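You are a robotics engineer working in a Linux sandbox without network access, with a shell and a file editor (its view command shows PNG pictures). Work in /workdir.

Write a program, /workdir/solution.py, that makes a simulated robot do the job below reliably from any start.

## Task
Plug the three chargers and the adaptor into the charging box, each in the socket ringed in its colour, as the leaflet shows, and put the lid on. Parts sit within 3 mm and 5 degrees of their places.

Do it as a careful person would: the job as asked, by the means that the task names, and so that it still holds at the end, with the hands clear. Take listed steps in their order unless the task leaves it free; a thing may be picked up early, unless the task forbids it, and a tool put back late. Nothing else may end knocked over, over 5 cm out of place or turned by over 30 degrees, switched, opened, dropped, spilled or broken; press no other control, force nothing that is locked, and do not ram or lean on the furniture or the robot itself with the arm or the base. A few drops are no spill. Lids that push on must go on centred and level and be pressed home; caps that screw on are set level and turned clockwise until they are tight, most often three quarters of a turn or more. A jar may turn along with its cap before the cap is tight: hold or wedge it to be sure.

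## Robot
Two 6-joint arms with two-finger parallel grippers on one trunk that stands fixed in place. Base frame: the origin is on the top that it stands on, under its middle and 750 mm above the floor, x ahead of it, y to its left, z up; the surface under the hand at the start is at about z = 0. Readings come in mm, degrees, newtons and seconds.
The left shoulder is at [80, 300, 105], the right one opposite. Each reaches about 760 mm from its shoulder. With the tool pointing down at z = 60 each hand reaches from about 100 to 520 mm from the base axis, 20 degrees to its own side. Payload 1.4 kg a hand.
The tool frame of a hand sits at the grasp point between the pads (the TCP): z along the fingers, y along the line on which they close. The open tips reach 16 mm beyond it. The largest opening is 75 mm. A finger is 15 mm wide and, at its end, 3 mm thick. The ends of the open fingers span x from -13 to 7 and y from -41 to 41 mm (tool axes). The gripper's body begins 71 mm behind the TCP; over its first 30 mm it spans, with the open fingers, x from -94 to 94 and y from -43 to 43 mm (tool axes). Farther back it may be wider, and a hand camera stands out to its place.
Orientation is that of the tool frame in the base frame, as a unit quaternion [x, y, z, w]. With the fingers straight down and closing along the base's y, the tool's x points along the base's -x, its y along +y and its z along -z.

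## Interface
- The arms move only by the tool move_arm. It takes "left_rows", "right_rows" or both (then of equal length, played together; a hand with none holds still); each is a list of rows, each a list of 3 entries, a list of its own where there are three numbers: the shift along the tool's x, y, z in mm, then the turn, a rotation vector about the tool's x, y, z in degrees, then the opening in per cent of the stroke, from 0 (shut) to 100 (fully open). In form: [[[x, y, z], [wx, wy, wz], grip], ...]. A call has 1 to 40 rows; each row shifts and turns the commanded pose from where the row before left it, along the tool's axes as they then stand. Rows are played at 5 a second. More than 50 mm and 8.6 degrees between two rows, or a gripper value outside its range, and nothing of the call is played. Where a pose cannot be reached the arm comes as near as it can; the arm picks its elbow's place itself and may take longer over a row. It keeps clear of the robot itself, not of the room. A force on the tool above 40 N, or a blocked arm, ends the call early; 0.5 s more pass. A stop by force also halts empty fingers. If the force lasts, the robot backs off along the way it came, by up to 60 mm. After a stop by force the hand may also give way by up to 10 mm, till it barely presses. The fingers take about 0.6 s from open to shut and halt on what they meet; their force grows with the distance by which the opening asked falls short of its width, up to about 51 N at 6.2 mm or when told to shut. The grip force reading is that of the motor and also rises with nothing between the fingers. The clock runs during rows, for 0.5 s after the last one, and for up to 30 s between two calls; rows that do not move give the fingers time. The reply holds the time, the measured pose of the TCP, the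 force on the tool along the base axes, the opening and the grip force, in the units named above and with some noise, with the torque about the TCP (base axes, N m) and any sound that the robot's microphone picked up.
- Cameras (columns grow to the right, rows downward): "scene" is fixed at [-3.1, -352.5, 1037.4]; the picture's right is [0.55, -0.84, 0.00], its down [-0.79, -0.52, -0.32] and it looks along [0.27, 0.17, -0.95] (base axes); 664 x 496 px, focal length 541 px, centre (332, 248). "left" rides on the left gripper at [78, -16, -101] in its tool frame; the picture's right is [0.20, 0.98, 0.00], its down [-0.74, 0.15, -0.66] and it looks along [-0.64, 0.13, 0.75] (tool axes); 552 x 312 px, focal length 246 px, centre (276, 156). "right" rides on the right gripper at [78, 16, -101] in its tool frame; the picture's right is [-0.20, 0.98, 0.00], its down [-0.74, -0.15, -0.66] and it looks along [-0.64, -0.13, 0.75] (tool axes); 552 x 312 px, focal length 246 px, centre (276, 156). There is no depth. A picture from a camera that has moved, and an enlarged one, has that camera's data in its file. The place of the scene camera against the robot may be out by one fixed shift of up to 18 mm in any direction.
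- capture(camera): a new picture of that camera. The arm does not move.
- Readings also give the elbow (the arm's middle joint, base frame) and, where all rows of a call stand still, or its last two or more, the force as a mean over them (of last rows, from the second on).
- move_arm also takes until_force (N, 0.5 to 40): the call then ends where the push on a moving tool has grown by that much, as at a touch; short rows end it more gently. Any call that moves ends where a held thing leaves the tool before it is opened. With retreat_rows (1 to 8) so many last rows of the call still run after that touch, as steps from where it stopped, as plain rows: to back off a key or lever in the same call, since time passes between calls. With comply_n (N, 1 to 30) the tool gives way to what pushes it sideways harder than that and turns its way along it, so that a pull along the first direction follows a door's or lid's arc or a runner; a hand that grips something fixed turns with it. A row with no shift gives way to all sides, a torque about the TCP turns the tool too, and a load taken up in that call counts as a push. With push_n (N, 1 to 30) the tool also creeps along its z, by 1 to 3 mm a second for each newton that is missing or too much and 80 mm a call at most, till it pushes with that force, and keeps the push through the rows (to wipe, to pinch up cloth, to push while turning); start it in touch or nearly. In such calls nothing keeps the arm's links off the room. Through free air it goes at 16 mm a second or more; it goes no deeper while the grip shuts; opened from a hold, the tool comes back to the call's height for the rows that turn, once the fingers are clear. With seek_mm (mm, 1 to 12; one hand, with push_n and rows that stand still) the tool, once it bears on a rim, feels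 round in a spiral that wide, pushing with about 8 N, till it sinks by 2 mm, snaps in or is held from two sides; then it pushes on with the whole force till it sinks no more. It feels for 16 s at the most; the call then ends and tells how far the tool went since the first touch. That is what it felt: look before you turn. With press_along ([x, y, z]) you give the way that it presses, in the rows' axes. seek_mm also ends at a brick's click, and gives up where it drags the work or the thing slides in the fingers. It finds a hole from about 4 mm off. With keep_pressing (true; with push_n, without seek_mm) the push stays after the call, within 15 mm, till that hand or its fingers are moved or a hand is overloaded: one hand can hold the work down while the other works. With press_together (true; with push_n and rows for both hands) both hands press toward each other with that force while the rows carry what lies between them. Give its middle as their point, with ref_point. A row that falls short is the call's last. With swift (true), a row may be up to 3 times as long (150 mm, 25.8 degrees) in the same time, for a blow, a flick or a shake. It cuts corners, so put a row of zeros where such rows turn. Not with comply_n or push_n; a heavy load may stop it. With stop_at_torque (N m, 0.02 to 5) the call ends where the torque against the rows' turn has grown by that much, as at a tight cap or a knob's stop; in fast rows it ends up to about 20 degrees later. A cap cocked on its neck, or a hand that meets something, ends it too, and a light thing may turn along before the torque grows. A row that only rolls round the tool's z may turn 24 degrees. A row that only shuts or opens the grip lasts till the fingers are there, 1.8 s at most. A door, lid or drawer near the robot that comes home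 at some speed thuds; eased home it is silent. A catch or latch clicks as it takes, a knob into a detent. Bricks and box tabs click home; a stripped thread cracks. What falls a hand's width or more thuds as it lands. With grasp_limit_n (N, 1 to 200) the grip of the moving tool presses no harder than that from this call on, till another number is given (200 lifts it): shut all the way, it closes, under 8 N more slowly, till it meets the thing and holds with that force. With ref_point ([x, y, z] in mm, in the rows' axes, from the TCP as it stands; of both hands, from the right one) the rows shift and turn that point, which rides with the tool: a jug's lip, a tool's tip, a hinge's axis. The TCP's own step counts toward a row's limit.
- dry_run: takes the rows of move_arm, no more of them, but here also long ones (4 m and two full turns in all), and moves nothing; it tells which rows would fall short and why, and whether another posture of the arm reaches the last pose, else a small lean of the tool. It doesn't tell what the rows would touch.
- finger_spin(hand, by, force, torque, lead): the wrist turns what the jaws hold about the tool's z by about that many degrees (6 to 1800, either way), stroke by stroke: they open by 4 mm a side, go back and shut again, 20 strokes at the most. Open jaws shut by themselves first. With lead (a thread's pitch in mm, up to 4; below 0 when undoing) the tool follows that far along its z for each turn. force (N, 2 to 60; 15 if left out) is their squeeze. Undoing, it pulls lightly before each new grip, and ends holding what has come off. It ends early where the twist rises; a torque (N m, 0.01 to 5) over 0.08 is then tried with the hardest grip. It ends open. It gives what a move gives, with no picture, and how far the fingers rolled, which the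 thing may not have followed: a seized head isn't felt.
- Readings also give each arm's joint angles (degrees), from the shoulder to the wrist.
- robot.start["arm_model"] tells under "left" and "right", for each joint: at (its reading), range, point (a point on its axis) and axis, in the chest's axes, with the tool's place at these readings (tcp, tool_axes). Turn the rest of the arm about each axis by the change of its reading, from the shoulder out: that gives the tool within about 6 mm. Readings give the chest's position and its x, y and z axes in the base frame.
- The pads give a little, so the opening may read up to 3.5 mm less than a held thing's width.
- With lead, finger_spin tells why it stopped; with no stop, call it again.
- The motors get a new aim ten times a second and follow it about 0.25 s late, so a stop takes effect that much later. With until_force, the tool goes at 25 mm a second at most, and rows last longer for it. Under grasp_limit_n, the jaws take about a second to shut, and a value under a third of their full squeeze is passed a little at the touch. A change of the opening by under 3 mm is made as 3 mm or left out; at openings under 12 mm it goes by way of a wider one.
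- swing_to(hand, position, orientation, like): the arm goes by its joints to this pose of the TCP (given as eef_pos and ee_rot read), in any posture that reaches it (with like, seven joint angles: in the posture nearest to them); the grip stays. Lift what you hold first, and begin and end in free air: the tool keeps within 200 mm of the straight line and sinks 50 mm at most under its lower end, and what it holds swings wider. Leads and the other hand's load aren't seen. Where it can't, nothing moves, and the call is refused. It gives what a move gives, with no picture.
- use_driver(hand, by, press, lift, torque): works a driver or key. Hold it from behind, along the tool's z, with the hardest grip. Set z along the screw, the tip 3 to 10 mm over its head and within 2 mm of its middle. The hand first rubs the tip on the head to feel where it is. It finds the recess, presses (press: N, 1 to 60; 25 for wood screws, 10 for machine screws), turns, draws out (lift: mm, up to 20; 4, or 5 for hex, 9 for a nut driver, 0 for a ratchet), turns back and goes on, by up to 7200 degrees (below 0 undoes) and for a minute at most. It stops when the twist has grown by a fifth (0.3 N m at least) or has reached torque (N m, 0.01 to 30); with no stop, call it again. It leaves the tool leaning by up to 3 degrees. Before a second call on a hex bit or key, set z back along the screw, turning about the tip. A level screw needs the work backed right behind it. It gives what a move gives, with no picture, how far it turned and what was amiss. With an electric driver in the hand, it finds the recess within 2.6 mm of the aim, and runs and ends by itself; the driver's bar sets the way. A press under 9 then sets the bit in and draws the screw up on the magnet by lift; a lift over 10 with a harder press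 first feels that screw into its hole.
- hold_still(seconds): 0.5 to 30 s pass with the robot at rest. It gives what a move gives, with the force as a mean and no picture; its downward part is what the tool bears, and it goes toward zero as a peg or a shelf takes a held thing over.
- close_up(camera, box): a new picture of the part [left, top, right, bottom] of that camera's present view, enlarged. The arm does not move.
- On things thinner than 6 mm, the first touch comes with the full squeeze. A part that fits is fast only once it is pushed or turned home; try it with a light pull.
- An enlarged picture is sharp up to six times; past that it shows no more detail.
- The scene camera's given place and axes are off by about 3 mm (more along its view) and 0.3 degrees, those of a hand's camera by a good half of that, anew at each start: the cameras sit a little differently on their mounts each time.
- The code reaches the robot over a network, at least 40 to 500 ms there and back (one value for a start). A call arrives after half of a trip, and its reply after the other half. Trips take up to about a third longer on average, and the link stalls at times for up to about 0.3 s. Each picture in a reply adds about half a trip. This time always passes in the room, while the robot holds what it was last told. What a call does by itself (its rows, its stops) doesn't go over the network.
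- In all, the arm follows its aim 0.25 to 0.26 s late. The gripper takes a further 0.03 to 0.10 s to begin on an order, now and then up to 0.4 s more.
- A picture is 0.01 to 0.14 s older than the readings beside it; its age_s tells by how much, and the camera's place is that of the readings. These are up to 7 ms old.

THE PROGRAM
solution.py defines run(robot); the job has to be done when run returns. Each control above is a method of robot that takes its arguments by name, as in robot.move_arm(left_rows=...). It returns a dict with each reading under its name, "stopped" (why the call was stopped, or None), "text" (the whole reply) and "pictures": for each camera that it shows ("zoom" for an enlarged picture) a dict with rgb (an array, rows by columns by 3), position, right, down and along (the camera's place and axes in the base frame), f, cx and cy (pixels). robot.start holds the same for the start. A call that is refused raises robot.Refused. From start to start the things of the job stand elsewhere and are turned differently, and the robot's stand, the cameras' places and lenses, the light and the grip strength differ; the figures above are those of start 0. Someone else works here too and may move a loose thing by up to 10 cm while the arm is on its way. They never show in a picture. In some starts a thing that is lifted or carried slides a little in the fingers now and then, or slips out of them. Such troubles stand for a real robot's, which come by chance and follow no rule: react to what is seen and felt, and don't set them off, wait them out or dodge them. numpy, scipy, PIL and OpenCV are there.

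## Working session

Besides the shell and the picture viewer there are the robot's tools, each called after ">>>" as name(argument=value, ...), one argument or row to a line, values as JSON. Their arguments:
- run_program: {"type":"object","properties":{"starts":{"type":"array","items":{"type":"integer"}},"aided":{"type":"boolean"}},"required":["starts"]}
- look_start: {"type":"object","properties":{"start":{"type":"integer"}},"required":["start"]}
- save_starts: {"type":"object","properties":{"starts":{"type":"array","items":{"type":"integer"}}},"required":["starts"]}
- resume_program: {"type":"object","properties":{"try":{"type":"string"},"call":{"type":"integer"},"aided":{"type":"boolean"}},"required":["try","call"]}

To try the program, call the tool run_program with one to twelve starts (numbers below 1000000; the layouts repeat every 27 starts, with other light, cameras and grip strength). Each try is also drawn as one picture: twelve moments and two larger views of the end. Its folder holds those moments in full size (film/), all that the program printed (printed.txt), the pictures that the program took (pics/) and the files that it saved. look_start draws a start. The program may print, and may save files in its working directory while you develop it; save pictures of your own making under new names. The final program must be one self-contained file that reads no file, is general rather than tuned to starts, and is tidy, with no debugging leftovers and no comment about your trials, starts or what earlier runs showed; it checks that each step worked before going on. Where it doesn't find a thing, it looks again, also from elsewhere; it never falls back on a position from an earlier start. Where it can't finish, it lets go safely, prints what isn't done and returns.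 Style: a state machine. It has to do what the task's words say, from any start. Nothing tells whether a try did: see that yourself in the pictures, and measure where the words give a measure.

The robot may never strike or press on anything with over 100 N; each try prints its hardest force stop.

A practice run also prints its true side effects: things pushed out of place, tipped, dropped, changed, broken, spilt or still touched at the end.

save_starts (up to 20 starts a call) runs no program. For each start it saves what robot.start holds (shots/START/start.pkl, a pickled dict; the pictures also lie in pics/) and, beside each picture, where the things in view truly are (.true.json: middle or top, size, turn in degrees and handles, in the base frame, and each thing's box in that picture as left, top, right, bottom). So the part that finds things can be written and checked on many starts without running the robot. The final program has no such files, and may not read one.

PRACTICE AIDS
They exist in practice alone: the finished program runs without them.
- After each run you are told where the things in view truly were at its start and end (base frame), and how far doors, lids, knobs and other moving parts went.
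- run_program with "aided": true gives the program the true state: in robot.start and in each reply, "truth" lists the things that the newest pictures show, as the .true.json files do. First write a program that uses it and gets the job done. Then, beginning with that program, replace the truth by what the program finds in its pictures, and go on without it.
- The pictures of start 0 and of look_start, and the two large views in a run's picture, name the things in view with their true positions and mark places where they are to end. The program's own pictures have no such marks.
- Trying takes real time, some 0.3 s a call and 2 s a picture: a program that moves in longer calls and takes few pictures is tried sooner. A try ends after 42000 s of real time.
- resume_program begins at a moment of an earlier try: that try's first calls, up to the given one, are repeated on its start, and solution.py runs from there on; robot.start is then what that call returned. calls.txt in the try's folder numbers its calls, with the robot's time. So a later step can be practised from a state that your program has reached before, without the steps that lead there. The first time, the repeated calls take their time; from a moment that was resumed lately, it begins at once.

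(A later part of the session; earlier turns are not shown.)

```bash
cd /workdir && wc -l src/*.py && ls runs | tail -20
```

```text
   173 src/10_geometry.py
   120 src/30_kinematics.py
   101 src/35_things.py
   192 src/40_arm.py
   304 src/50_vision.py
   303 src/55_eyes.py
   361 src/60_planning.py
   650 src/70_job.py
  2204 total
038_start1
038_start10
038_start11
038_start15
038_start3
038_start6
038_start7
038_start8
039_start12
039_start14
039_start17
039_start18
039_start19
039_start20
039_start21
039_start22
039_start23
039_start24
039_start25
039_start6
```

```bash
cd /workdir && cat src/60_planning.py
```

```text
# ---------------------------------------------------------------- free space

# The arms' feet and shoulders, and the scene camera's pole.
FIXTURES = make_feet().blocks + [Post(pose(None, base), 48, 140) for base in BASES.values()] + [
    Post(np.eye(4), 51, 55), Post(np.eye(4), 35, 105), Block((-300, -24, 0), (20, 24, 900))]
CLUTTER = 35.0  # the height of things that are no part of the job


class World:
    """What is known of the table, and how much room an arm has over it."""

    def __init__(self, arms):
        self.arms = arms
        self.box, self.holder, self.lid = make_box(), make_holder(), make_lid()
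        self.plugs = make_plugs()
        self.table = TableMap()
        self.chance = np.random.default_rng(0)
        self.shunned = []  # arms, poses of their tools that have not worked, and what these cost from now on

    def things(self, without=()):
        return [thing for thing in [self.box, self.holder, self.lid] + self.plugs
                if thing.pose is not None and thing not in without
                and all(thing is not arm.held for arm in self.arms.values())]

    def solids(self, without=()):
        blocks = [block for thing in self.things(without) for block in thing.solids()]
        if self.box.pose is not None:
            cord = self.box.pose @ standing(55, -108, -30)
            blocks += [Block((0, -12, 0), (length, 12, height), frame=cord) for length, height in ((45, 20), (300, 6))]
        return blocks + FIXTURES

    def over_box(self, point):
        return self.box.pose is not None and bool((np.abs(carry(inverse(self.box.pose), point)[:2]) < (50, 125)).all())

    def seats(self, thing):
        """The poses in which a plug or the lid may end."""
        if thing is self.lid:
            return [self.box.pose @ standing(0, 0, yaw, BOX_HEIGHT - LID_LIP) for yaw in (90, -90)]
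        yaws = (90, -90) if thing.symmetric else (90,)
        return [self.box.pose @ standing(0, SOCKETS[thing.name], yaw, STRIP_TOP) for yaw in yaws]

    def socket_under(self, thing):
        """The seat of a plug whose pins already stand in their holes, or None."""
        for seat in self.seats(thing) if isinstance(thing, Plug) else ():
            step = offset(seat, thing.pose)
            if np.linalg.norm(step[:2]) < 5 and step[2] < PIN_LENGTH - 3 and gap(seat, thing.pose)[1] < 10:
                return seat
        return None

    def plugged_in(self, plug, seat):
        """From now on the plug is part of the box."""
        self.box.blocks.append(plug.blocks[0].at(seat))
        self.plugs.remove(plug)

    def distance(self, points, radii, solids):
        """Room (n) that rows of balls (n, m, 3) have from the solids, the leaflet and the walls."""
        room = (self.table.room(points) - radii).min(1)
        low, high = (points - radii[:, None]).min(1), (points + radii[:, None]).max(1)
        for block in solids:
            corners = block.corners()
            near = ((low < corners.max(0) + 40) & (high > corners.min(0) - 40)).all(1)
            if near.any():
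                room[near] = np.minimum(room[near], (block.distance(points[near]) - radii).min(1))
        return np.minimum(room, 40.0)

    def room_for(self, thing, where, without=()):
        """Room that a thing would have in a pose."""
        points = carry(where, thing.surface())[None]
        return self.distance(points, np.zeros(points.shape[1]), self.solids([thing, *without]))[0]

    def room(self, arm, q, opening, without=(), load=None):
        """Room from the things and height over the table at each of the joint readings q."""
        points, radii = arm.balls(q, opening)
        points, radii = points[:, :-len(LINK_BALLS[0])], radii[:-len(LINK_BALLS[0])]
        room = leave_to_go(arm.side, np.atleast_2d(q))
        if load is not None:
            points = np.concatenate([points, carry(arm.tool(np.atleast_2d(q)), load)], 1)
            radii = np.r_[radii, np.zeros(len(load))]
        for other in self.arms.values():
            if other is not arm:
                centres, sizes = other.balls(other.home, STROKE)
                for centre, size in zip(centres[0, sizes > 20], sizes[sizes > 20]):
                    apart = np.linalg.norm(points[:, radii > 15] - centre, axis=-1)
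                    room = np.minimum(room, (apart - radii[radii > 15] - size - 25).min(1))
        room = np.minimum(room, self.distance(points, radii, self.solids(without)))
        return room, (points[..., 2] - radii).min(1)


def raised(world, arm, q, height):
    """Joint readings that lift the tool straight up; it leans and drifts only where it must."""
    ways = np.array(sorted(itertools.product((0, 4, 9, 15), (0, -8, 8), np.arange(-6, 12, 1.5)), key=np.linalg.norm))
    path = [q]
    while (tool := arm.tool(path[-1]))[2, 3] < height - 1:
        outward, rise = spin(2, path[-1][0])[:3, :3], min(15, height - tool[2, 3])
        options = arm.solve(np.array([nudged(tool, np.r_[outward @ (out, aside, rise), outward @ (0, -math.radians(lean), 0)])
                                      for out, aside, lean in ways]))
        fine = arm.margin(options) >= min(2.5, arm.margin(path[-1]))
        options = options[fine]
        if len(options) and not fine[0]:
            room = world.room(arm, np.vstack([path[-1], options]), arm.width(), load=arm.load())[0]
            options = options[room[1:] > min(room[0] - 1, 6)]
        if not len(options):
            break
        path.append(options[0])
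    return path


def route(world, arm, goal, wanted=20.0):
    """Rows to the joint readings `goal` along the lowest path with room to spare."""
    start, load, opening = arm.joints(), arm.load(), arm.width()

    def drawn_in(q, posture):
        return np.r_[q[0], np.radians(posture), q[4:]]

    def candidates():
        yield [start, goal]
        climbs = [np.array(raised(world, arm, q, 240)) for q in (start, goal)]
        ends = [[list(climb[:1 + (arm.tool(climb)[:, 2, 3] < height - 7).sum()]) for climb in climbs]
                for height in (85, 115, 145, 185, 240)]
        for posture, (up, down) in itertools.product((None, (0, 8, 62), (-15, 10, 55), (-35, 25, 50)), ends):
            yield up + ([drawn_in(q, posture) for q in (up[-1], down[-1])] if posture else []) + down[::-1]
        for up, down in ends * 60:
            via = up[-1] + world.chance.uniform(-0.2, 1.2, 6) * (down[-1] - up[-1]) + world.chance.normal(0, 0.2, 6)
            if best_spare < -7 and joint_margin(via) > 3:
                yield up + [via] + down[::-1]

    best, best_spare = None, -np.inf
    for corners in candidates():
        rows = in_rows(corners)
        fine = np.vstack([start, rows])
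        fine = np.vstack([np.linspace(a, b, 4)[:-1] for a, b in zip(fine[:-1], fine[1:])])
        room, height = world.room(arm, fine, opening, load=load)
        room = np.minimum(room, height - CLUTTER)
        hand = carry(arm.tool(fine), [(0, 0, 0)])[:, 0]
        need = np.minimum.reduce([np.full(len(room), wanted)] + [
            room[end] - 2 + 0.15 * np.linalg.norm(hand - hand[end], axis=1) for end in (0, -1)])
        spare = (room - need).min()
        if spare >= 0:
            return rows
        if spare > best_spare and (room >= min(3, room[0] - 1, room[-1] - 1)).all():
            best, best_spare = rows, spare
    if best is None:
        raise Setback(f"no free way for the {arm.side} arm")
    return best


def viewpoints(world, arm, targets, distances, clutter=CLUTTER):
    """Joint readings from which the arm's camera sees the targets over its fingers, and their costs."""
    point, mount = targets.mean(0), arm.mount()
    ray = mount[:3, :3] @ unit((0, -0.3, 1))
    tools = np.array([pose(None, point) @ turn("z", yaw) @ turn("y", 180 + tilt) @ pose(None, -mount[:3, 3] - far * ray)
                      for yaw in range(0, 360, 15) for tilt in range(-30, 41, 10) for far in distances])
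    q = arm.solve(tools)
    tools, q = tools[joint_margin(q) > 3], q[joint_margin(q) > 3]
    if not len(q):
        return q, np.zeros(0)
    room, height = world.room(arm, q, arm.width(), load=arm.load())
    room = np.minimum(room, height - clutter)
    eyes = (tools @ mount)[:, :3, 3]
    slant = np.degrees(np.arccos(unit(eyes - point)[:, 2]))
    blocks = world.solids()
    hidden = [np.any([block.hides(eye, targets, 0.5) for block in blocks], 0).mean() for eye in eyes]
    costs = (slant / 40) ** 2 + 4 * np.array(hidden) + 15 / np.maximum(room, 1)
    safe = room > (15 if arm.sightings else 35)
    return q[safe], costs[safe]


# ---------------------------------------------------------------- grasps and regrasps

class Grasp:
    """The tool's pose in a thing's frame, with the width that the fingers close on.

    A grasp with slack lies askew to the faces and needs that much more width.
    """

    def __init__(self, frame, width, cost=0.0, slack=0.0):
        self.frame, self.width, self.cost, self.slack = frame, width, cost, slack

    def opening(self, spare):
        return min(STROKE, self.width + self.slack + 2 * spare)

    def squared(self, frame):
        """What becomes of a nearby tool pose when the fingers close and centre the thing."""
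        closing = self.frame[:3, 1]
        along = unit(frame[:3, 2] - closing * (frame[:3, 2] @ closing))
        place = frame[:3, 3] + closing * ((self.frame[:3, 3] - frame[:3, 3]) @ closing)
        return pose(np.c_[np.cross(closing, along), closing, along], place)


def plug_grasps(plug, cramped):
    """Grasps across a plug's width or depth, from all round; where it is cramped, also by its edge."""
    grasps = []
    for axis, sign, angle in itertools.product((0, 1), (1, -1), range(-178, 180, 4)):
        closing, sideways = sign * np.eye(3)[axis], np.eye(3)[1 - axis]
        along = math.sin(math.radians(angle)) * sideways - math.cos(math.radians(angle)) * np.eye(3)[2]
        across = np.cross(closing, along)
        middle = plug.middle * (1, 1, 1) if axis == 0 else plug.middle * (0.5, 1, 1)
        inside = plug.size / 2 - 5.0 - 6.5 * np.abs(across)
        places = [(10, 0, 0.0)] + [(3, 0, 0.2), (-1, 0, 0.6)] * (abs(angle) < 32)
        places += [(0, 0, 1.0), (2, -8, 1.5), (2, 8, 1.5)] * cramped
        for depth, aside, cost in places:
            tip = middle + np.clip(depth * along + aside * across, -inside, inside)
            frame = pose(np.c_[across, closing, along], tip - FINGER_TIP * along)
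            grasps.append(Grasp(frame, plug.size[axis], cost))
    return grasps


def skewed(grasps):
    """Grasps that lean or turn off the faces: good only for moving a plug out of a tight place."""
    return [Grasp(grasp.frame @ shift(z=8) @ turn("x", lean) @ turn("z", yaw) @ shift(z=-8), grasp.width,
                  grasp.cost + 2, slack=(abs(lean) + abs(yaw)) / 3)
            for grasp in grasps for lean in (-20, -10, 0, 10, 20) for yaw in (-16, 0, 16) if lean or yaw]


def top_presses(plug):
    """Poses of the shut fingers on a plug's top, over its pins."""
    return [Grasp(shift(z=plug.size[2]) @ turn("z", yaw) @ turn("y", 180 + tilt) @ shift(z=-FINGER_TIP), 0.0)
            for yaw in range(0, 360, 15) for tilt in range(-24, 25, 4)]


def lid_grasps():
    """Grasps across the middle of the lid's handle."""
    tip = shift(z=LID_TOP + 6)
    return [Grasp(tip @ turn("z", yaw) @ turn("y", 180 + tilt) @ shift(z=-FINGER_TIP), HANDLE_WIDTH)
            for yaw in (0, 180) for tilt in range(-36, 37, 4)]


class Station:
    """A pose in which a thing can rest: on the table, in the holder, in its socket or on the box's rim."""

    # The tool's tilt there, above 0 with the camera up; "top" is a plug in its socket, pressed from above.
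    TILTS = {"table": (-63, 52), "holder": (-63, 52), "socket": (-31, 3), "top": (-25, 25), "rim": (-37, 37)}
    PUSHES = {"socket": 42.0, "top": 42.0, "rim": 28.0}  # N, as commanded

    def __init__(self, kind, where, cost=0.0):
        self.kind, self.pose, self.cost = kind, where, cost
        self.final = kind in self.PUSHES


def grasp_costs(world, arm, thing, stations, grasps, leeway=0.0):
    """How awkward each grasp is at each station; infinite where it cannot be made.

    Leeway (mm and degrees) is taken off the margins that are kept to the things and the joints' limits.
    """
    frames = np.array([grasp.frame for grasp in grasps])
    costs = np.full((len(stations), len(grasps)), np.inf)
    widths = np.array([grasp.opening(0) for grasp in grasps])
    square = np.array([not grasp.slack for grasp in grasps])
    for kind in {station.kind for station in stations}:
        rows = np.array([i for i, station in enumerate(stations) if station.kind == kind])
        tools = np.array([stations[i].pose for i in rows])[:, None] @ frames
        tilt = np.degrees(np.arctan2(tools[..., 2, 0], -tools[..., 2, 2]))
        low, high = Station.TILTS[kind]
        i, j = np.nonzero((np.abs(tools[..., 2, 1]) < 0.45) & (tilt > low) & (tilt < high) & (square | (kind == "table")))
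        if not len(i):
            continue
        tools, tilt = tools[i, j], tilt[i, j]
        q = arm.solve(tools)
        margin = np.minimum(joint_margin(q), arm.margin(arm.solve(shift(z=35) @ tools))) + leeway / 2
        for width in np.unique(widths):
            k = np.flatnonzero((margin > 3) & (widths[j] == width))
            if not len(k):
                continue
            opening = min(STROKE, width + (5 if kind == "socket" else 9))
            room, height = world.room(arm, q[k], opening, without=[thing])
            room = room + leeway
            cost = 1 + 3 / np.maximum(room, 0.1) + 2 / (margin[k] - 2) + 1 / np.maximum(height, 0.1)
            if kind in Station.PUSHES:
                pressed = q[k] + Station.PUSHES[kind] * push_lead(q[k], (0, 0, 20))
                cost += np.clip((4 - arm.margin(pressed)) / 4, 0, 6)
            if kind == "socket":
                pins_abreast = np.abs(frames[j[k], 0, 1]) > 0.7
                pins_hidden = frames[j[k], 0, 0] * thing.middle[0] > 8
                cost += np.where(pins_abreast, ((tilt[k] + 14) / 14) ** 2, 1 + ((tilt[k] + 22) / 14) ** 2) + pins_hidden
            else:
                cost += (tilt[k] / (25 if kind in Station.PUSHES else 70)) ** 2
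            for shunned_arm, tool, penalty in world.shunned:
                near = np.linalg.norm((tools[k] - tool)[:, :3] * (90, 90, 90, 1), axis=(1, 2)) < 22
                cost += np.where(near & (shunned_arm is arm), penalty, 0)
            costs[rows[i[k]], j[k]] = np.where((room > 1.0) & (height > 1.5), cost, np.inf)
    return costs + [grasp.cost for grasp in grasps] + [[station.cost] for station in stations]


class Regrasps:
    """The cheapest chain of grasps and stations that brings a plug or the lid to its seat."""

    # By way of the table, leeway, with skewed grasps, and the cost that is good enough.
    EFFORTS = ((False, 0.0, False, 11), (True, 0.0, False, 19), (True, 3.0, False, 30), (True, 1.5, True, np.inf))

    def __init__(self, world, thing, with_table, leeway, askew):
        self.world, self.thing, self.arms, self.leeway = world, thing, list(world.arms.values()), leeway
        if thing is world.lid:
            self.grasps = lid_grasps()
            self.stations = [Station("rim", seat) for seat in world.seats(thing)]
        else:
            self.grasps = plug_grasps(thing, leeway > 0)
            self.stations = [Station("socket", seat) for seat in world.seats(thing)] + self.holder_stations()
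            if askew:
                options = skewed(self.grasps[::3])
                costs = np.min([self.costs_for(arm, [Station("table", thing.pose)], options)[0] for arm in self.arms], 0)
                self.grasps += [options[k] for k in np.argsort(costs)[:80]]
        self.stations += self.table_stations() if with_table else []
        self.costs = np.hstack([self.costs_for(arm, self.stations, self.grasps) for arm in self.arms])
        self.remaining = np.array([0 if station.final else np.inf for station in self.stations])
        for _ in range(4):
            self.onward = (self.costs + self.remaining[:, None]).min(0)
            self.remaining = np.minimum(self.remaining, (self.costs + self.onward).min(1))

    def costs_for(self, arm, stations, grasps):
        return grasp_costs(self.world, arm, self.thing, stations, grasps, self.leeway)

    def holder_stations(self):
        holder, stations = self.world.holder, []
        if holder.pose is None:
            return []
        for x, yaw in itertools.product(range(-105, 106, 15), (0, 180)):
            where = holder.pose @ standing(x, 0, yaw, RAIL_TOP) @ shift(-self.thing.middle[0])
            if self.world.room_for(self.thing, where, [holder]) > 12:
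                stations.append(Station("holder", where, abs(x) / 600))
        return stations

    def table_stations(self):
        """Free places on bare wood, near the way that the thing has to go."""
        world, thing = self.world, self.thing
        spots = world.table.bare_spots(60 if thing is world.lid else 40)
        flat = np.c_[spots, np.full(len(spots), 15.0)][:, None]
        spots = spots[world.distance(flat, np.array([45.0]), world.solids([thing])) > 12]
        toward = world.box if thing is world.lid or world.holder.pose is None else world.holder
        detour = sum(np.linalg.norm(spots - end.pose[:2, 3], axis=1) for end in (thing, toward))
        chosen = []
        for k in np.argsort(detour):
            if len(chosen) < 16 and all(np.linalg.norm(spots[k] - spots[c]) > 65 for c in chosen):
                chosen.append(k)
        if thing is world.lid:
            rests = [standing(0, 0, yaw) for yaw in range(0, 360, 30)]
        else:
            faces = ("back", "front") if thing.face() in ("top", "bottom") else (thing.face(),)
            rests = [thing.resting(face, 0, 0, yaw) for face in faces for yaw in range(0, 360, 30)]
        stations = [Station("table", shift(*spots[k]) @ rest, 0.5 + detour[k] / 1000) for k in chosen for rest in rests]
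        if thing is world.lid:
            stations = [station for station in stations if world.room_for(thing, station.pose) > 15
                        and world.table.is_bare(carry(station.pose, thing.surface()))]
            stations += [Station("table", thing.first_pose), Station("table", thing.first_pose @ turn("z", 180))]
        return stations

    def first_grasp(self, favourite=None, bias=0.0):
        """Cost, arm and grasp with which to take the thing from where it is."""
        here = [Station("table", self.thing.pose)]
        total = self.onward + np.hstack([self.costs_for(arm, here, self.grasps)[0] + bias * (arm is not favourite)
                                         for arm in self.arms])
        best = int(total.argmin())
        return total[best], self.arms[best // len(self.grasps)], self.grasps[best % len(self.grasps)]

    def next_station(self, arm, grasp, may_end=True):
        """Cost and station to which the arm best takes the thing that it holds with this grasp."""
        total = self.costs_for(arm, self.stations, [grasp])[:, 0] + self.remaining
        total[[station.final and not may_end for station in self.stations]] = np.inf
        best = int(total.argmin())
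        return total[best], self.stations[best]
```

```bash
cd /workdir && sed -n 1,330p src/70_job.py
```

```text
# ---------------------------------------------------------------- the job

class Job:
    """The state machine: each state is a method that returns the next state."""

    PATIENCE = 14  # setbacks with one part before the job is given up

    def __init__(self, robot):
        self.link = Link(robot)
        self.arms = {side: Arm(self.link, side) for side in BASES}
        self.world = World(self.arms)
        self.eyes = Eyes(self.link, self.world)
        self.waiting = self.world.plugs + [self.world.lid]
        self.arm = self.grasp = self.station = self.seat = self.plan = self.inspected_by = None
        self.unseen = self.lost_at = self.attempt = None
        self.setbacks = self.inspections = 0
        self.last_resorts = [self.put_back, self.lay_down, self.report]

    @property
    def part(self):
        return self.waiting[0]

    # ------------------------------------------------------------ moves

    def move(self, arm, q):
        if joint_margin(q) < 0:
            raise Setback(f"the {arm.side} arm cannot reach its aim")
        arm.go(route(self.world, arm, q))

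    def park(self, arm):
        if np.abs(arm.joints() - arm.home).max() > 0.1:
            self.move(arm, arm.home)

    def travel(self, arm, q):
        """Move an arm through free air, with the other one out of its way."""
        for other in self.arms.values():
            if other is not arm:
                self.park(other)
        self.move(arm, q)

    def look_at(self, arm, targets, distances, near=None, clutter=CLUTTER, anew=False):
        """Bring the hand's camera over some points; anew, it keeps away from where it is."""
        q, costs = viewpoints(self.world, arm, targets, distances, clutter)
        if not len(q):
            raise Setback(f"the {arm.side} arm finds no place to look from")
        costs += 0.5 * np.linalg.norm(q - (arm.joints() if near is None else near), axis=1)
        costs += self.world.chance.normal(0, 0.08 * self.setbacks, len(q))  # another try gets another view
        eyes = (arm.tool(q) @ arm.mount() - arm.tool() @ arm.mount())[:, :3, 3]
        self.travel(arm, q[np.argmin(costs + 5 * anew * (np.linalg.norm(eyes, axis=1) < 90))])
        if self.world.table.ends_unseen(targets):
            self.world.table.note(self.eyes.view(arm.side), self.eyes.others(None))

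    def lift(self, arm, height):
        """Raise the tool straight up."""
        arm.go(in_rows(raised(self.world, arm, arm.joints(), arm.tool()[2, 3] + height)))

    def hand_for(self, where, above=0.0):
        """The tool's pose that puts what it holds some height above a pose."""
        return shift(z=above) @ where @ inverse(self.arm.in_hand)

    def hover(self, tool, height):
        """Bring the tool over a pose, as high as asked if its joints allow; returns how high."""
        height = self.arm.headroom(tool, height)
        self.travel(self.arm, self.arm.solve(shift(z=height) @ tool))
        return height

    def commit(self, tool):
        """Settle on the next pose of the tool, unless the robot would not go there."""
        if self.arm.allows([self.arm.solve(tool)]).all():
            self.attempt = tool
            return True
        self.world.shunned.append((self.arm, tool, np.inf))
        return False

    def let_go(self, spare, height):
        arm = self.arm
        arm.relax()
        arm.held.pose = arm.tool() @ arm.in_hand
        arm.set_opening(self.grasp.opening(spare))
        arm.held = self.attempt = None
        self.lift(arm, height)

    # ------------------------------------------------------------ looking round

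    def missing(self):
        world = self.world
        needed = [world.box, world.lid] + [world.holder] * bool(world.plugs) + world.plugs[::-1]
        return [thing for thing in needed if thing.pose is None]

    def lose(self, thing, what):
        self.lost_at, thing.last_pose, thing.pose = thing.centre(), thing.pose, None
        self.attempt, thing.hunches, thing.in_doubt = None, [], True
        raise Setback(f"the {thing.name} part {what}")

    @staticmethod
    def found(thing, fit, where):
        """Take over a thing's new pose; a plug whose pins are hidden stays the way round that it was."""
        before = thing.last_pose if thing.pose is None else thing.pose
        if isinstance(thing, Plug) and not thing.symmetric:
            if fit.pins()[0] > 20:
                thing.trust = 0.6
            elif before is not None:
                where = min((where, where @ thing.end_for_end), key=lambda option: gap(option, before)[1])
        thing.pose = where
        if thing.first_pose is None:
            thing.first_pose = where

    def look_round(self, camera):
        """Search one view for all that is missing; returns the view and the cells that it shows bare."""
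        view = self.eyes.view(camera)

        def find(things):
            for thing in things:
                if fit := self.eyes.search(camera, view, thing, odd_poses=self.lost_at is not None):
                    self.found(thing, fit, self.eyes.grounded(fit))

        find([thing for thing in self.missing() if not isinstance(thing, Plug)])
        bare = self.world.table.note(view, self.eyes.others(None))
        find([thing for thing in self.missing() if isinstance(thing, Plug)])
        return view, bare

    def begin(self):
        self.eyes.register()
        return self.survey

    def survey(self):
        """Look for what is missing with the scene camera, past the arms in several places."""
        self.unseen = np.ones(GRID.shape[:2], bool)
        for yaws in ((50, -20), (-25, 40), (90, 85)):
            for arm, yaw in zip(self.arms.values(), yaws):
                self.move(arm, arm.upright(yaw))
            self.unseen &= ~self.look_round("scene")[1]
            if not self.missing():
                return self.choose
        return self.sweep if self.world.box.pose is None else self.scout

    def sweep(self):
        """Look for the box with the hands' cameras, from high over the table."""
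        for side, yaw in (("right", 5), ("right", 55), ("left", -55), ("left", -5), ("right", -30), ("left", 40)):
            arm = self.arms[side]
            self.travel(arm, arm.upright(yaw))
            if fit := self.eyes.search(side, self.eyes.view(side), self.world.box):
                self.world.box.pose = self.eyes.grounded(fit)
                return self.scout
        raise Setback("the box is not to be seen")

    def scout(self):
        """Look with the hands' cameras where something was glimpsed, or no view has shown bare wood."""
        world = self.world
        near = world.box.centre() if self.lost_at is None else self.lost_at
        reach = np.min([np.linalg.norm(GRID - base, axis=-1) for base in BASES.values()], 0)
        worth = (reach < 640) * (GRID[..., 0] > 0) * np.exp(-(np.linalg.norm(GRID - near, axis=-1) / 320) ** 2)
        for block in world.solids():
            worth[block.distance(GRID + (0, 0, 8)) < 22] *= 0.0 if self.lost_at is None else 0.5
        visited = np.zeros(worth.shape, bool)
        for round_ in range(16):
            if not self.missing():
                return self.choose
            wanted = ndimage.binary_opening(self.unseen & (world.table.inside(GRID) > 10), iterations=2)
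            promise = ndimage.gaussian_filter(wanted * worth, 40 / CELL)
            for merit, *place in [hunch for thing in self.missing() for hunch in thing.hunches] * (round_ % 3 < 2):
                promise[np.linalg.norm(GRID[..., :2] - place, axis=-1) < CELL] = 1 + merit
            spot = GRID.reshape(-1, 3)[np.where(visited, 0, promise).argmax()]
            around = np.linalg.norm(GRID - spot, axis=-1)
            visited |= around < 50
            self.unseen &= around > 35
            self.scout_at(GRID[(around < 35) | ((around < 70) & wanted)][::23] + (0, 0, 38))
        if self.missing():
            for thing in self.missing():
                thing.not_at, thing.hunches, thing.in_doubt = [], [], False
            raise Setback("not found: " + ", ".join(thing.name for thing in self.missing()))
        return self.choose

    def scout_at(self, targets):
        """Search one view of some points, with the nearer arm that can look there."""
        for arm in sorted(self.arms.values(), key=lambda arm: np.linalg.norm(targets.mean(0) - BASES[arm.side])):
            if len(viewpoints(self.world, arm, targets, (240, 300), 60)[0]):
                self.calibrate(arm)
                self.look_at(arm, targets, (240, 300), clutter=60)
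                view, bare = self.look_round(arm.side)
                seen = in_sight(view, 20) & (np.linalg.norm(GRID - view.eye, axis=-1) < 380)
                for wall in self.world.box.solids()[:4]:
                    seen[seen] &= ~wall.hides(view.eye, GRID[seen] + (0, 0, 20), 0.0)
                self.unseen &= ~bare & ~ndimage.binary_erosion(seen, iterations=5)
                return

    def calibrate(self, arm):
        """Learn the arm's errors from views of the box in very different postures."""
        box = self.world.box
        rings = carry(box.pose, [(0, y, STRIP_TOP) for y in SOCKETS.values()])
        tried = []
        while len(arm.sightings) < 6:
            q, costs = viewpoints(self.world, arm, rings, (190, 230, 280, 340))
            if len(tried) - len(arm.sightings) == 4 or not len(q):
                arm.forget()
                self.lose(box, f"is not made out by the {arm.side} hand's camera")
            novelty = np.min([np.linalg.norm((q - seen) * (1.5, 1.5, 1.5, 1, 1.5, 0.6), axis=1) for seen in tried], 0) if tried else 0
            tried.append(q[np.argmin(0.5 * costs - novelty + 0.1 * np.linalg.norm(q - arm.joints(), axis=1))])
            self.travel(arm, tried[-1])
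            fit = self.eyes.fit(arm.side, self.eyes.view(arm.side), box, box.pose, 0.1, 0.1).scatter(4000).polish()
            if fit.merit > Eyes.LIKELY:
                arm.calibrate(box.pose @ inverse(fit.pose) @ fit.view.pose)

    def refine(self, thing, shifts, turns, near=None):
        """Bring a thing's pose up to date in the hand's camera; returns whether it was made out."""
        fit = self.eyes.track(self.arm.side, thing, (shifts, shifts, 0.3), (0.3, 0.3, turns), near)
        if fit.made_out():
            thing.pose = fit.pose
        return fit.made_out()

    def measure_box(self, view):
        """Bring the box's pose up to date from a hand camera's view, which may show only a part of it."""
        box = self.world.box
        for shifts, turns, needed in ((1.5, 0.4, 0.5), (8, 2, 0.6)):
            fit = self.eyes.fit(self.arm.side, view, box, box.pose, (shifts, shifts, 0.1), (0.1, 0.1, turns))
            weight, strength = fit.scatter(int(600 * shifts)).polish().edges()
            if strength > needed or (weight < 15 and shifts < 2):
                box.pose = fit.pose
                return
        self.lose(box, "is not where it was")

    def follow(self, thing, shifts, turns, near=None):
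        if not self.refine(thing, shifts, turns, near):
            self.lose(thing, "is not where it was")

    # ------------------------------------------------------------ taking a part

    def choose(self):
        """Plan the way of the next part, and pick the arm that takes it."""
        if not self.waiting:
            return self.finish
        if self.missing():
            return self.survey
        if self.arm and self.arm.held:
            return self.bring
        if self.inspected_by and (seat := self.world.socket_under(self.part)) is not None:
            self.seat = inverse(self.world.box.pose) @ seat
            return self.press_top
        bias = (0, 1, 100)[min(self.inspections, 2)] if self.inspected_by else 0
        for *effort, fair in Regrasps.EFFORTS:
            self.plan = Regrasps(self.world, self.part, *effort)
            cost, self.arm, self.grasp = self.plan.first_grasp(self.inspected_by, bias)
            if cost < fair:
                break
        if not np.isfinite(cost) and self.inspected_by:
            self.part.not_at.append(self.part.centre())
            self.lose(self.part, "cannot be taken where it lies")
        if not np.isfinite(cost):
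            self.arm = min(self.arms.values(), key=lambda arm: np.linalg.norm(self.part.centre() - BASES[arm.side]))
            self.grasp = None
        if self.inspected_by is not self.arm:
            return self.inspect
        if not self.commit(self.part.pose @ self.grasp.frame):
            return self.choose
        return self.sight_box if self.part is self.world.lid else self.take

    def inspect(self):
        """Look at the part from close by, from a second place if the first tells too little."""
        arm, part = self.arm, self.part
        self.calibrate(arm)
        arm.set_opening(STROKE)
        near = self.grasp and arm.solve(part.pose @ self.grasp.frame)
        for anew in (False, True):
            if (self.inspect_lid if part is self.world.lid else self.inspect_plug)(near, anew):
                self.inspections = self.inspections + 1 if self.inspected_by else 1
                self.inspected_by = arm
                self.count_setback(f"neither arm can take the {part.name} part", self.inspections > 2)
                return self.choose
        part.not_at.append(part.centre())
        self.lose(part, "is not where it was")

    def inspect_lid(self, near, anew):
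        lid = self.part
        self.look_at(self.arm, lid.solids()[1].corners()[1::2], (240, 290), near, anew=anew)
        if lid.pose[2, 3] > BOX_HEIGHT / 2:
            lid.pose = self.eyes.track(self.arm.side, lid, 6, 3).pose
        return self.refine(lid, 6, 2)

    def inspect_plug(self, near, anew):
        arm, plug, holder = self.arm, self.part, self.world.holder
        corners = plug.solids()[0].corners()
        tips = carry(plug.pose, [(s * PIN_SPACING / 2, 0, 3 - PIN_LENGTH) for s in (-1, 1)])
        self.look_at(arm, np.vstack([corners[np.argsort(corners[:, 2])[4:]], tips]), (160, 190, 230), near, 10, anew)
        if min(block.distance(plug.centre()) for block in holder.solids()) < 70:
            self.refine(holder, 5, 1.5, plug.centre())
        needed = Eyes.SURE - 0.02 if plug.in_doubt else Eyes.LIKELY
        fit = self.eyes.identify(arm.side, plug, plug.centre(), odd_poses=True)
        if fit.merit < needed:
            fit = self.eyes.search(arm.side, self.eyes.view(arm.side), plug, odd_poses=True)
        if fit is None or fit.merit < needed:
            return False
        self.found(plug, fit, fit.pose)
        plug.in_doubt = False
        return True

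    def sight_box(self):
        """The lid will hide the box: measure it beforehand, from the posture that puts the lid on."""
        _, station = self.plan.next_station(self.arm, self.grasp)
        box = self.world.box
        if station.final and not self.world.over_box(self.part.centre()):
            tool = shift(z=25) @ station.pose @ self.grasp.frame
            self.travel(self.arm, raised(self.world, self.arm, self.arm.solve(tool), tool[2, 3] + 20)[-1])
            self.arm.settle(tool, 1.5, 2, 8)
            self.measure_box(self.eyes.view(self.arm.side, box.corners()))
            box.in_doubt = False
        return self.take

    def take(self):
        arm, part, grasp = self.arm, self.part, self.grasp
        self.inspected_by = None
        tool = part.pose @ grasp.frame
        room = self.world.room(arm, arm.solve(tool), grasp.opening(4.5), [part])[0][0]
        arm.set_opening(grasp.opening(np.clip(2 + room / 2, 3.5, 10)))
        clear = part.corners()[:, 2].max() - carry(tool, (0, 0, FINGER_TIP))[2]
        height = self.hover(tool, max(25, clear + 14))
        for _ in range(3):
            self.follow(part, 2, 2)
            arm.settle(shift(z=min(height, clear + 7)) @ part.pose @ grasp.frame, 1.0, 4, 6)
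            goal = shift(z=1.5) @ part.pose @ grasp.frame
            if not arm.line(goal, 5, until_force=14) and arm.tool()[2, 3] < goal[2, 3] + 11:
                break
            arm.line(shift(z=height) @ goal, 8)
        else:
            raise Setback(f"the fingers met something at the {part.name} part")
        self.refine(part, 1, 1)
        arm.settle(part.pose @ grasp.frame, 1.2, 2)
        arm.gripped = arm.in_hand = inverse(grasp.squared(inverse(part.pose) @ arm.tool()))
        arm.set_opening(0)
        if not -5 < arm.width() - grasp.width < 2.5 + grasp.slack:
            raise Setback(f"the fingers did not close on the {part.name} part")
```

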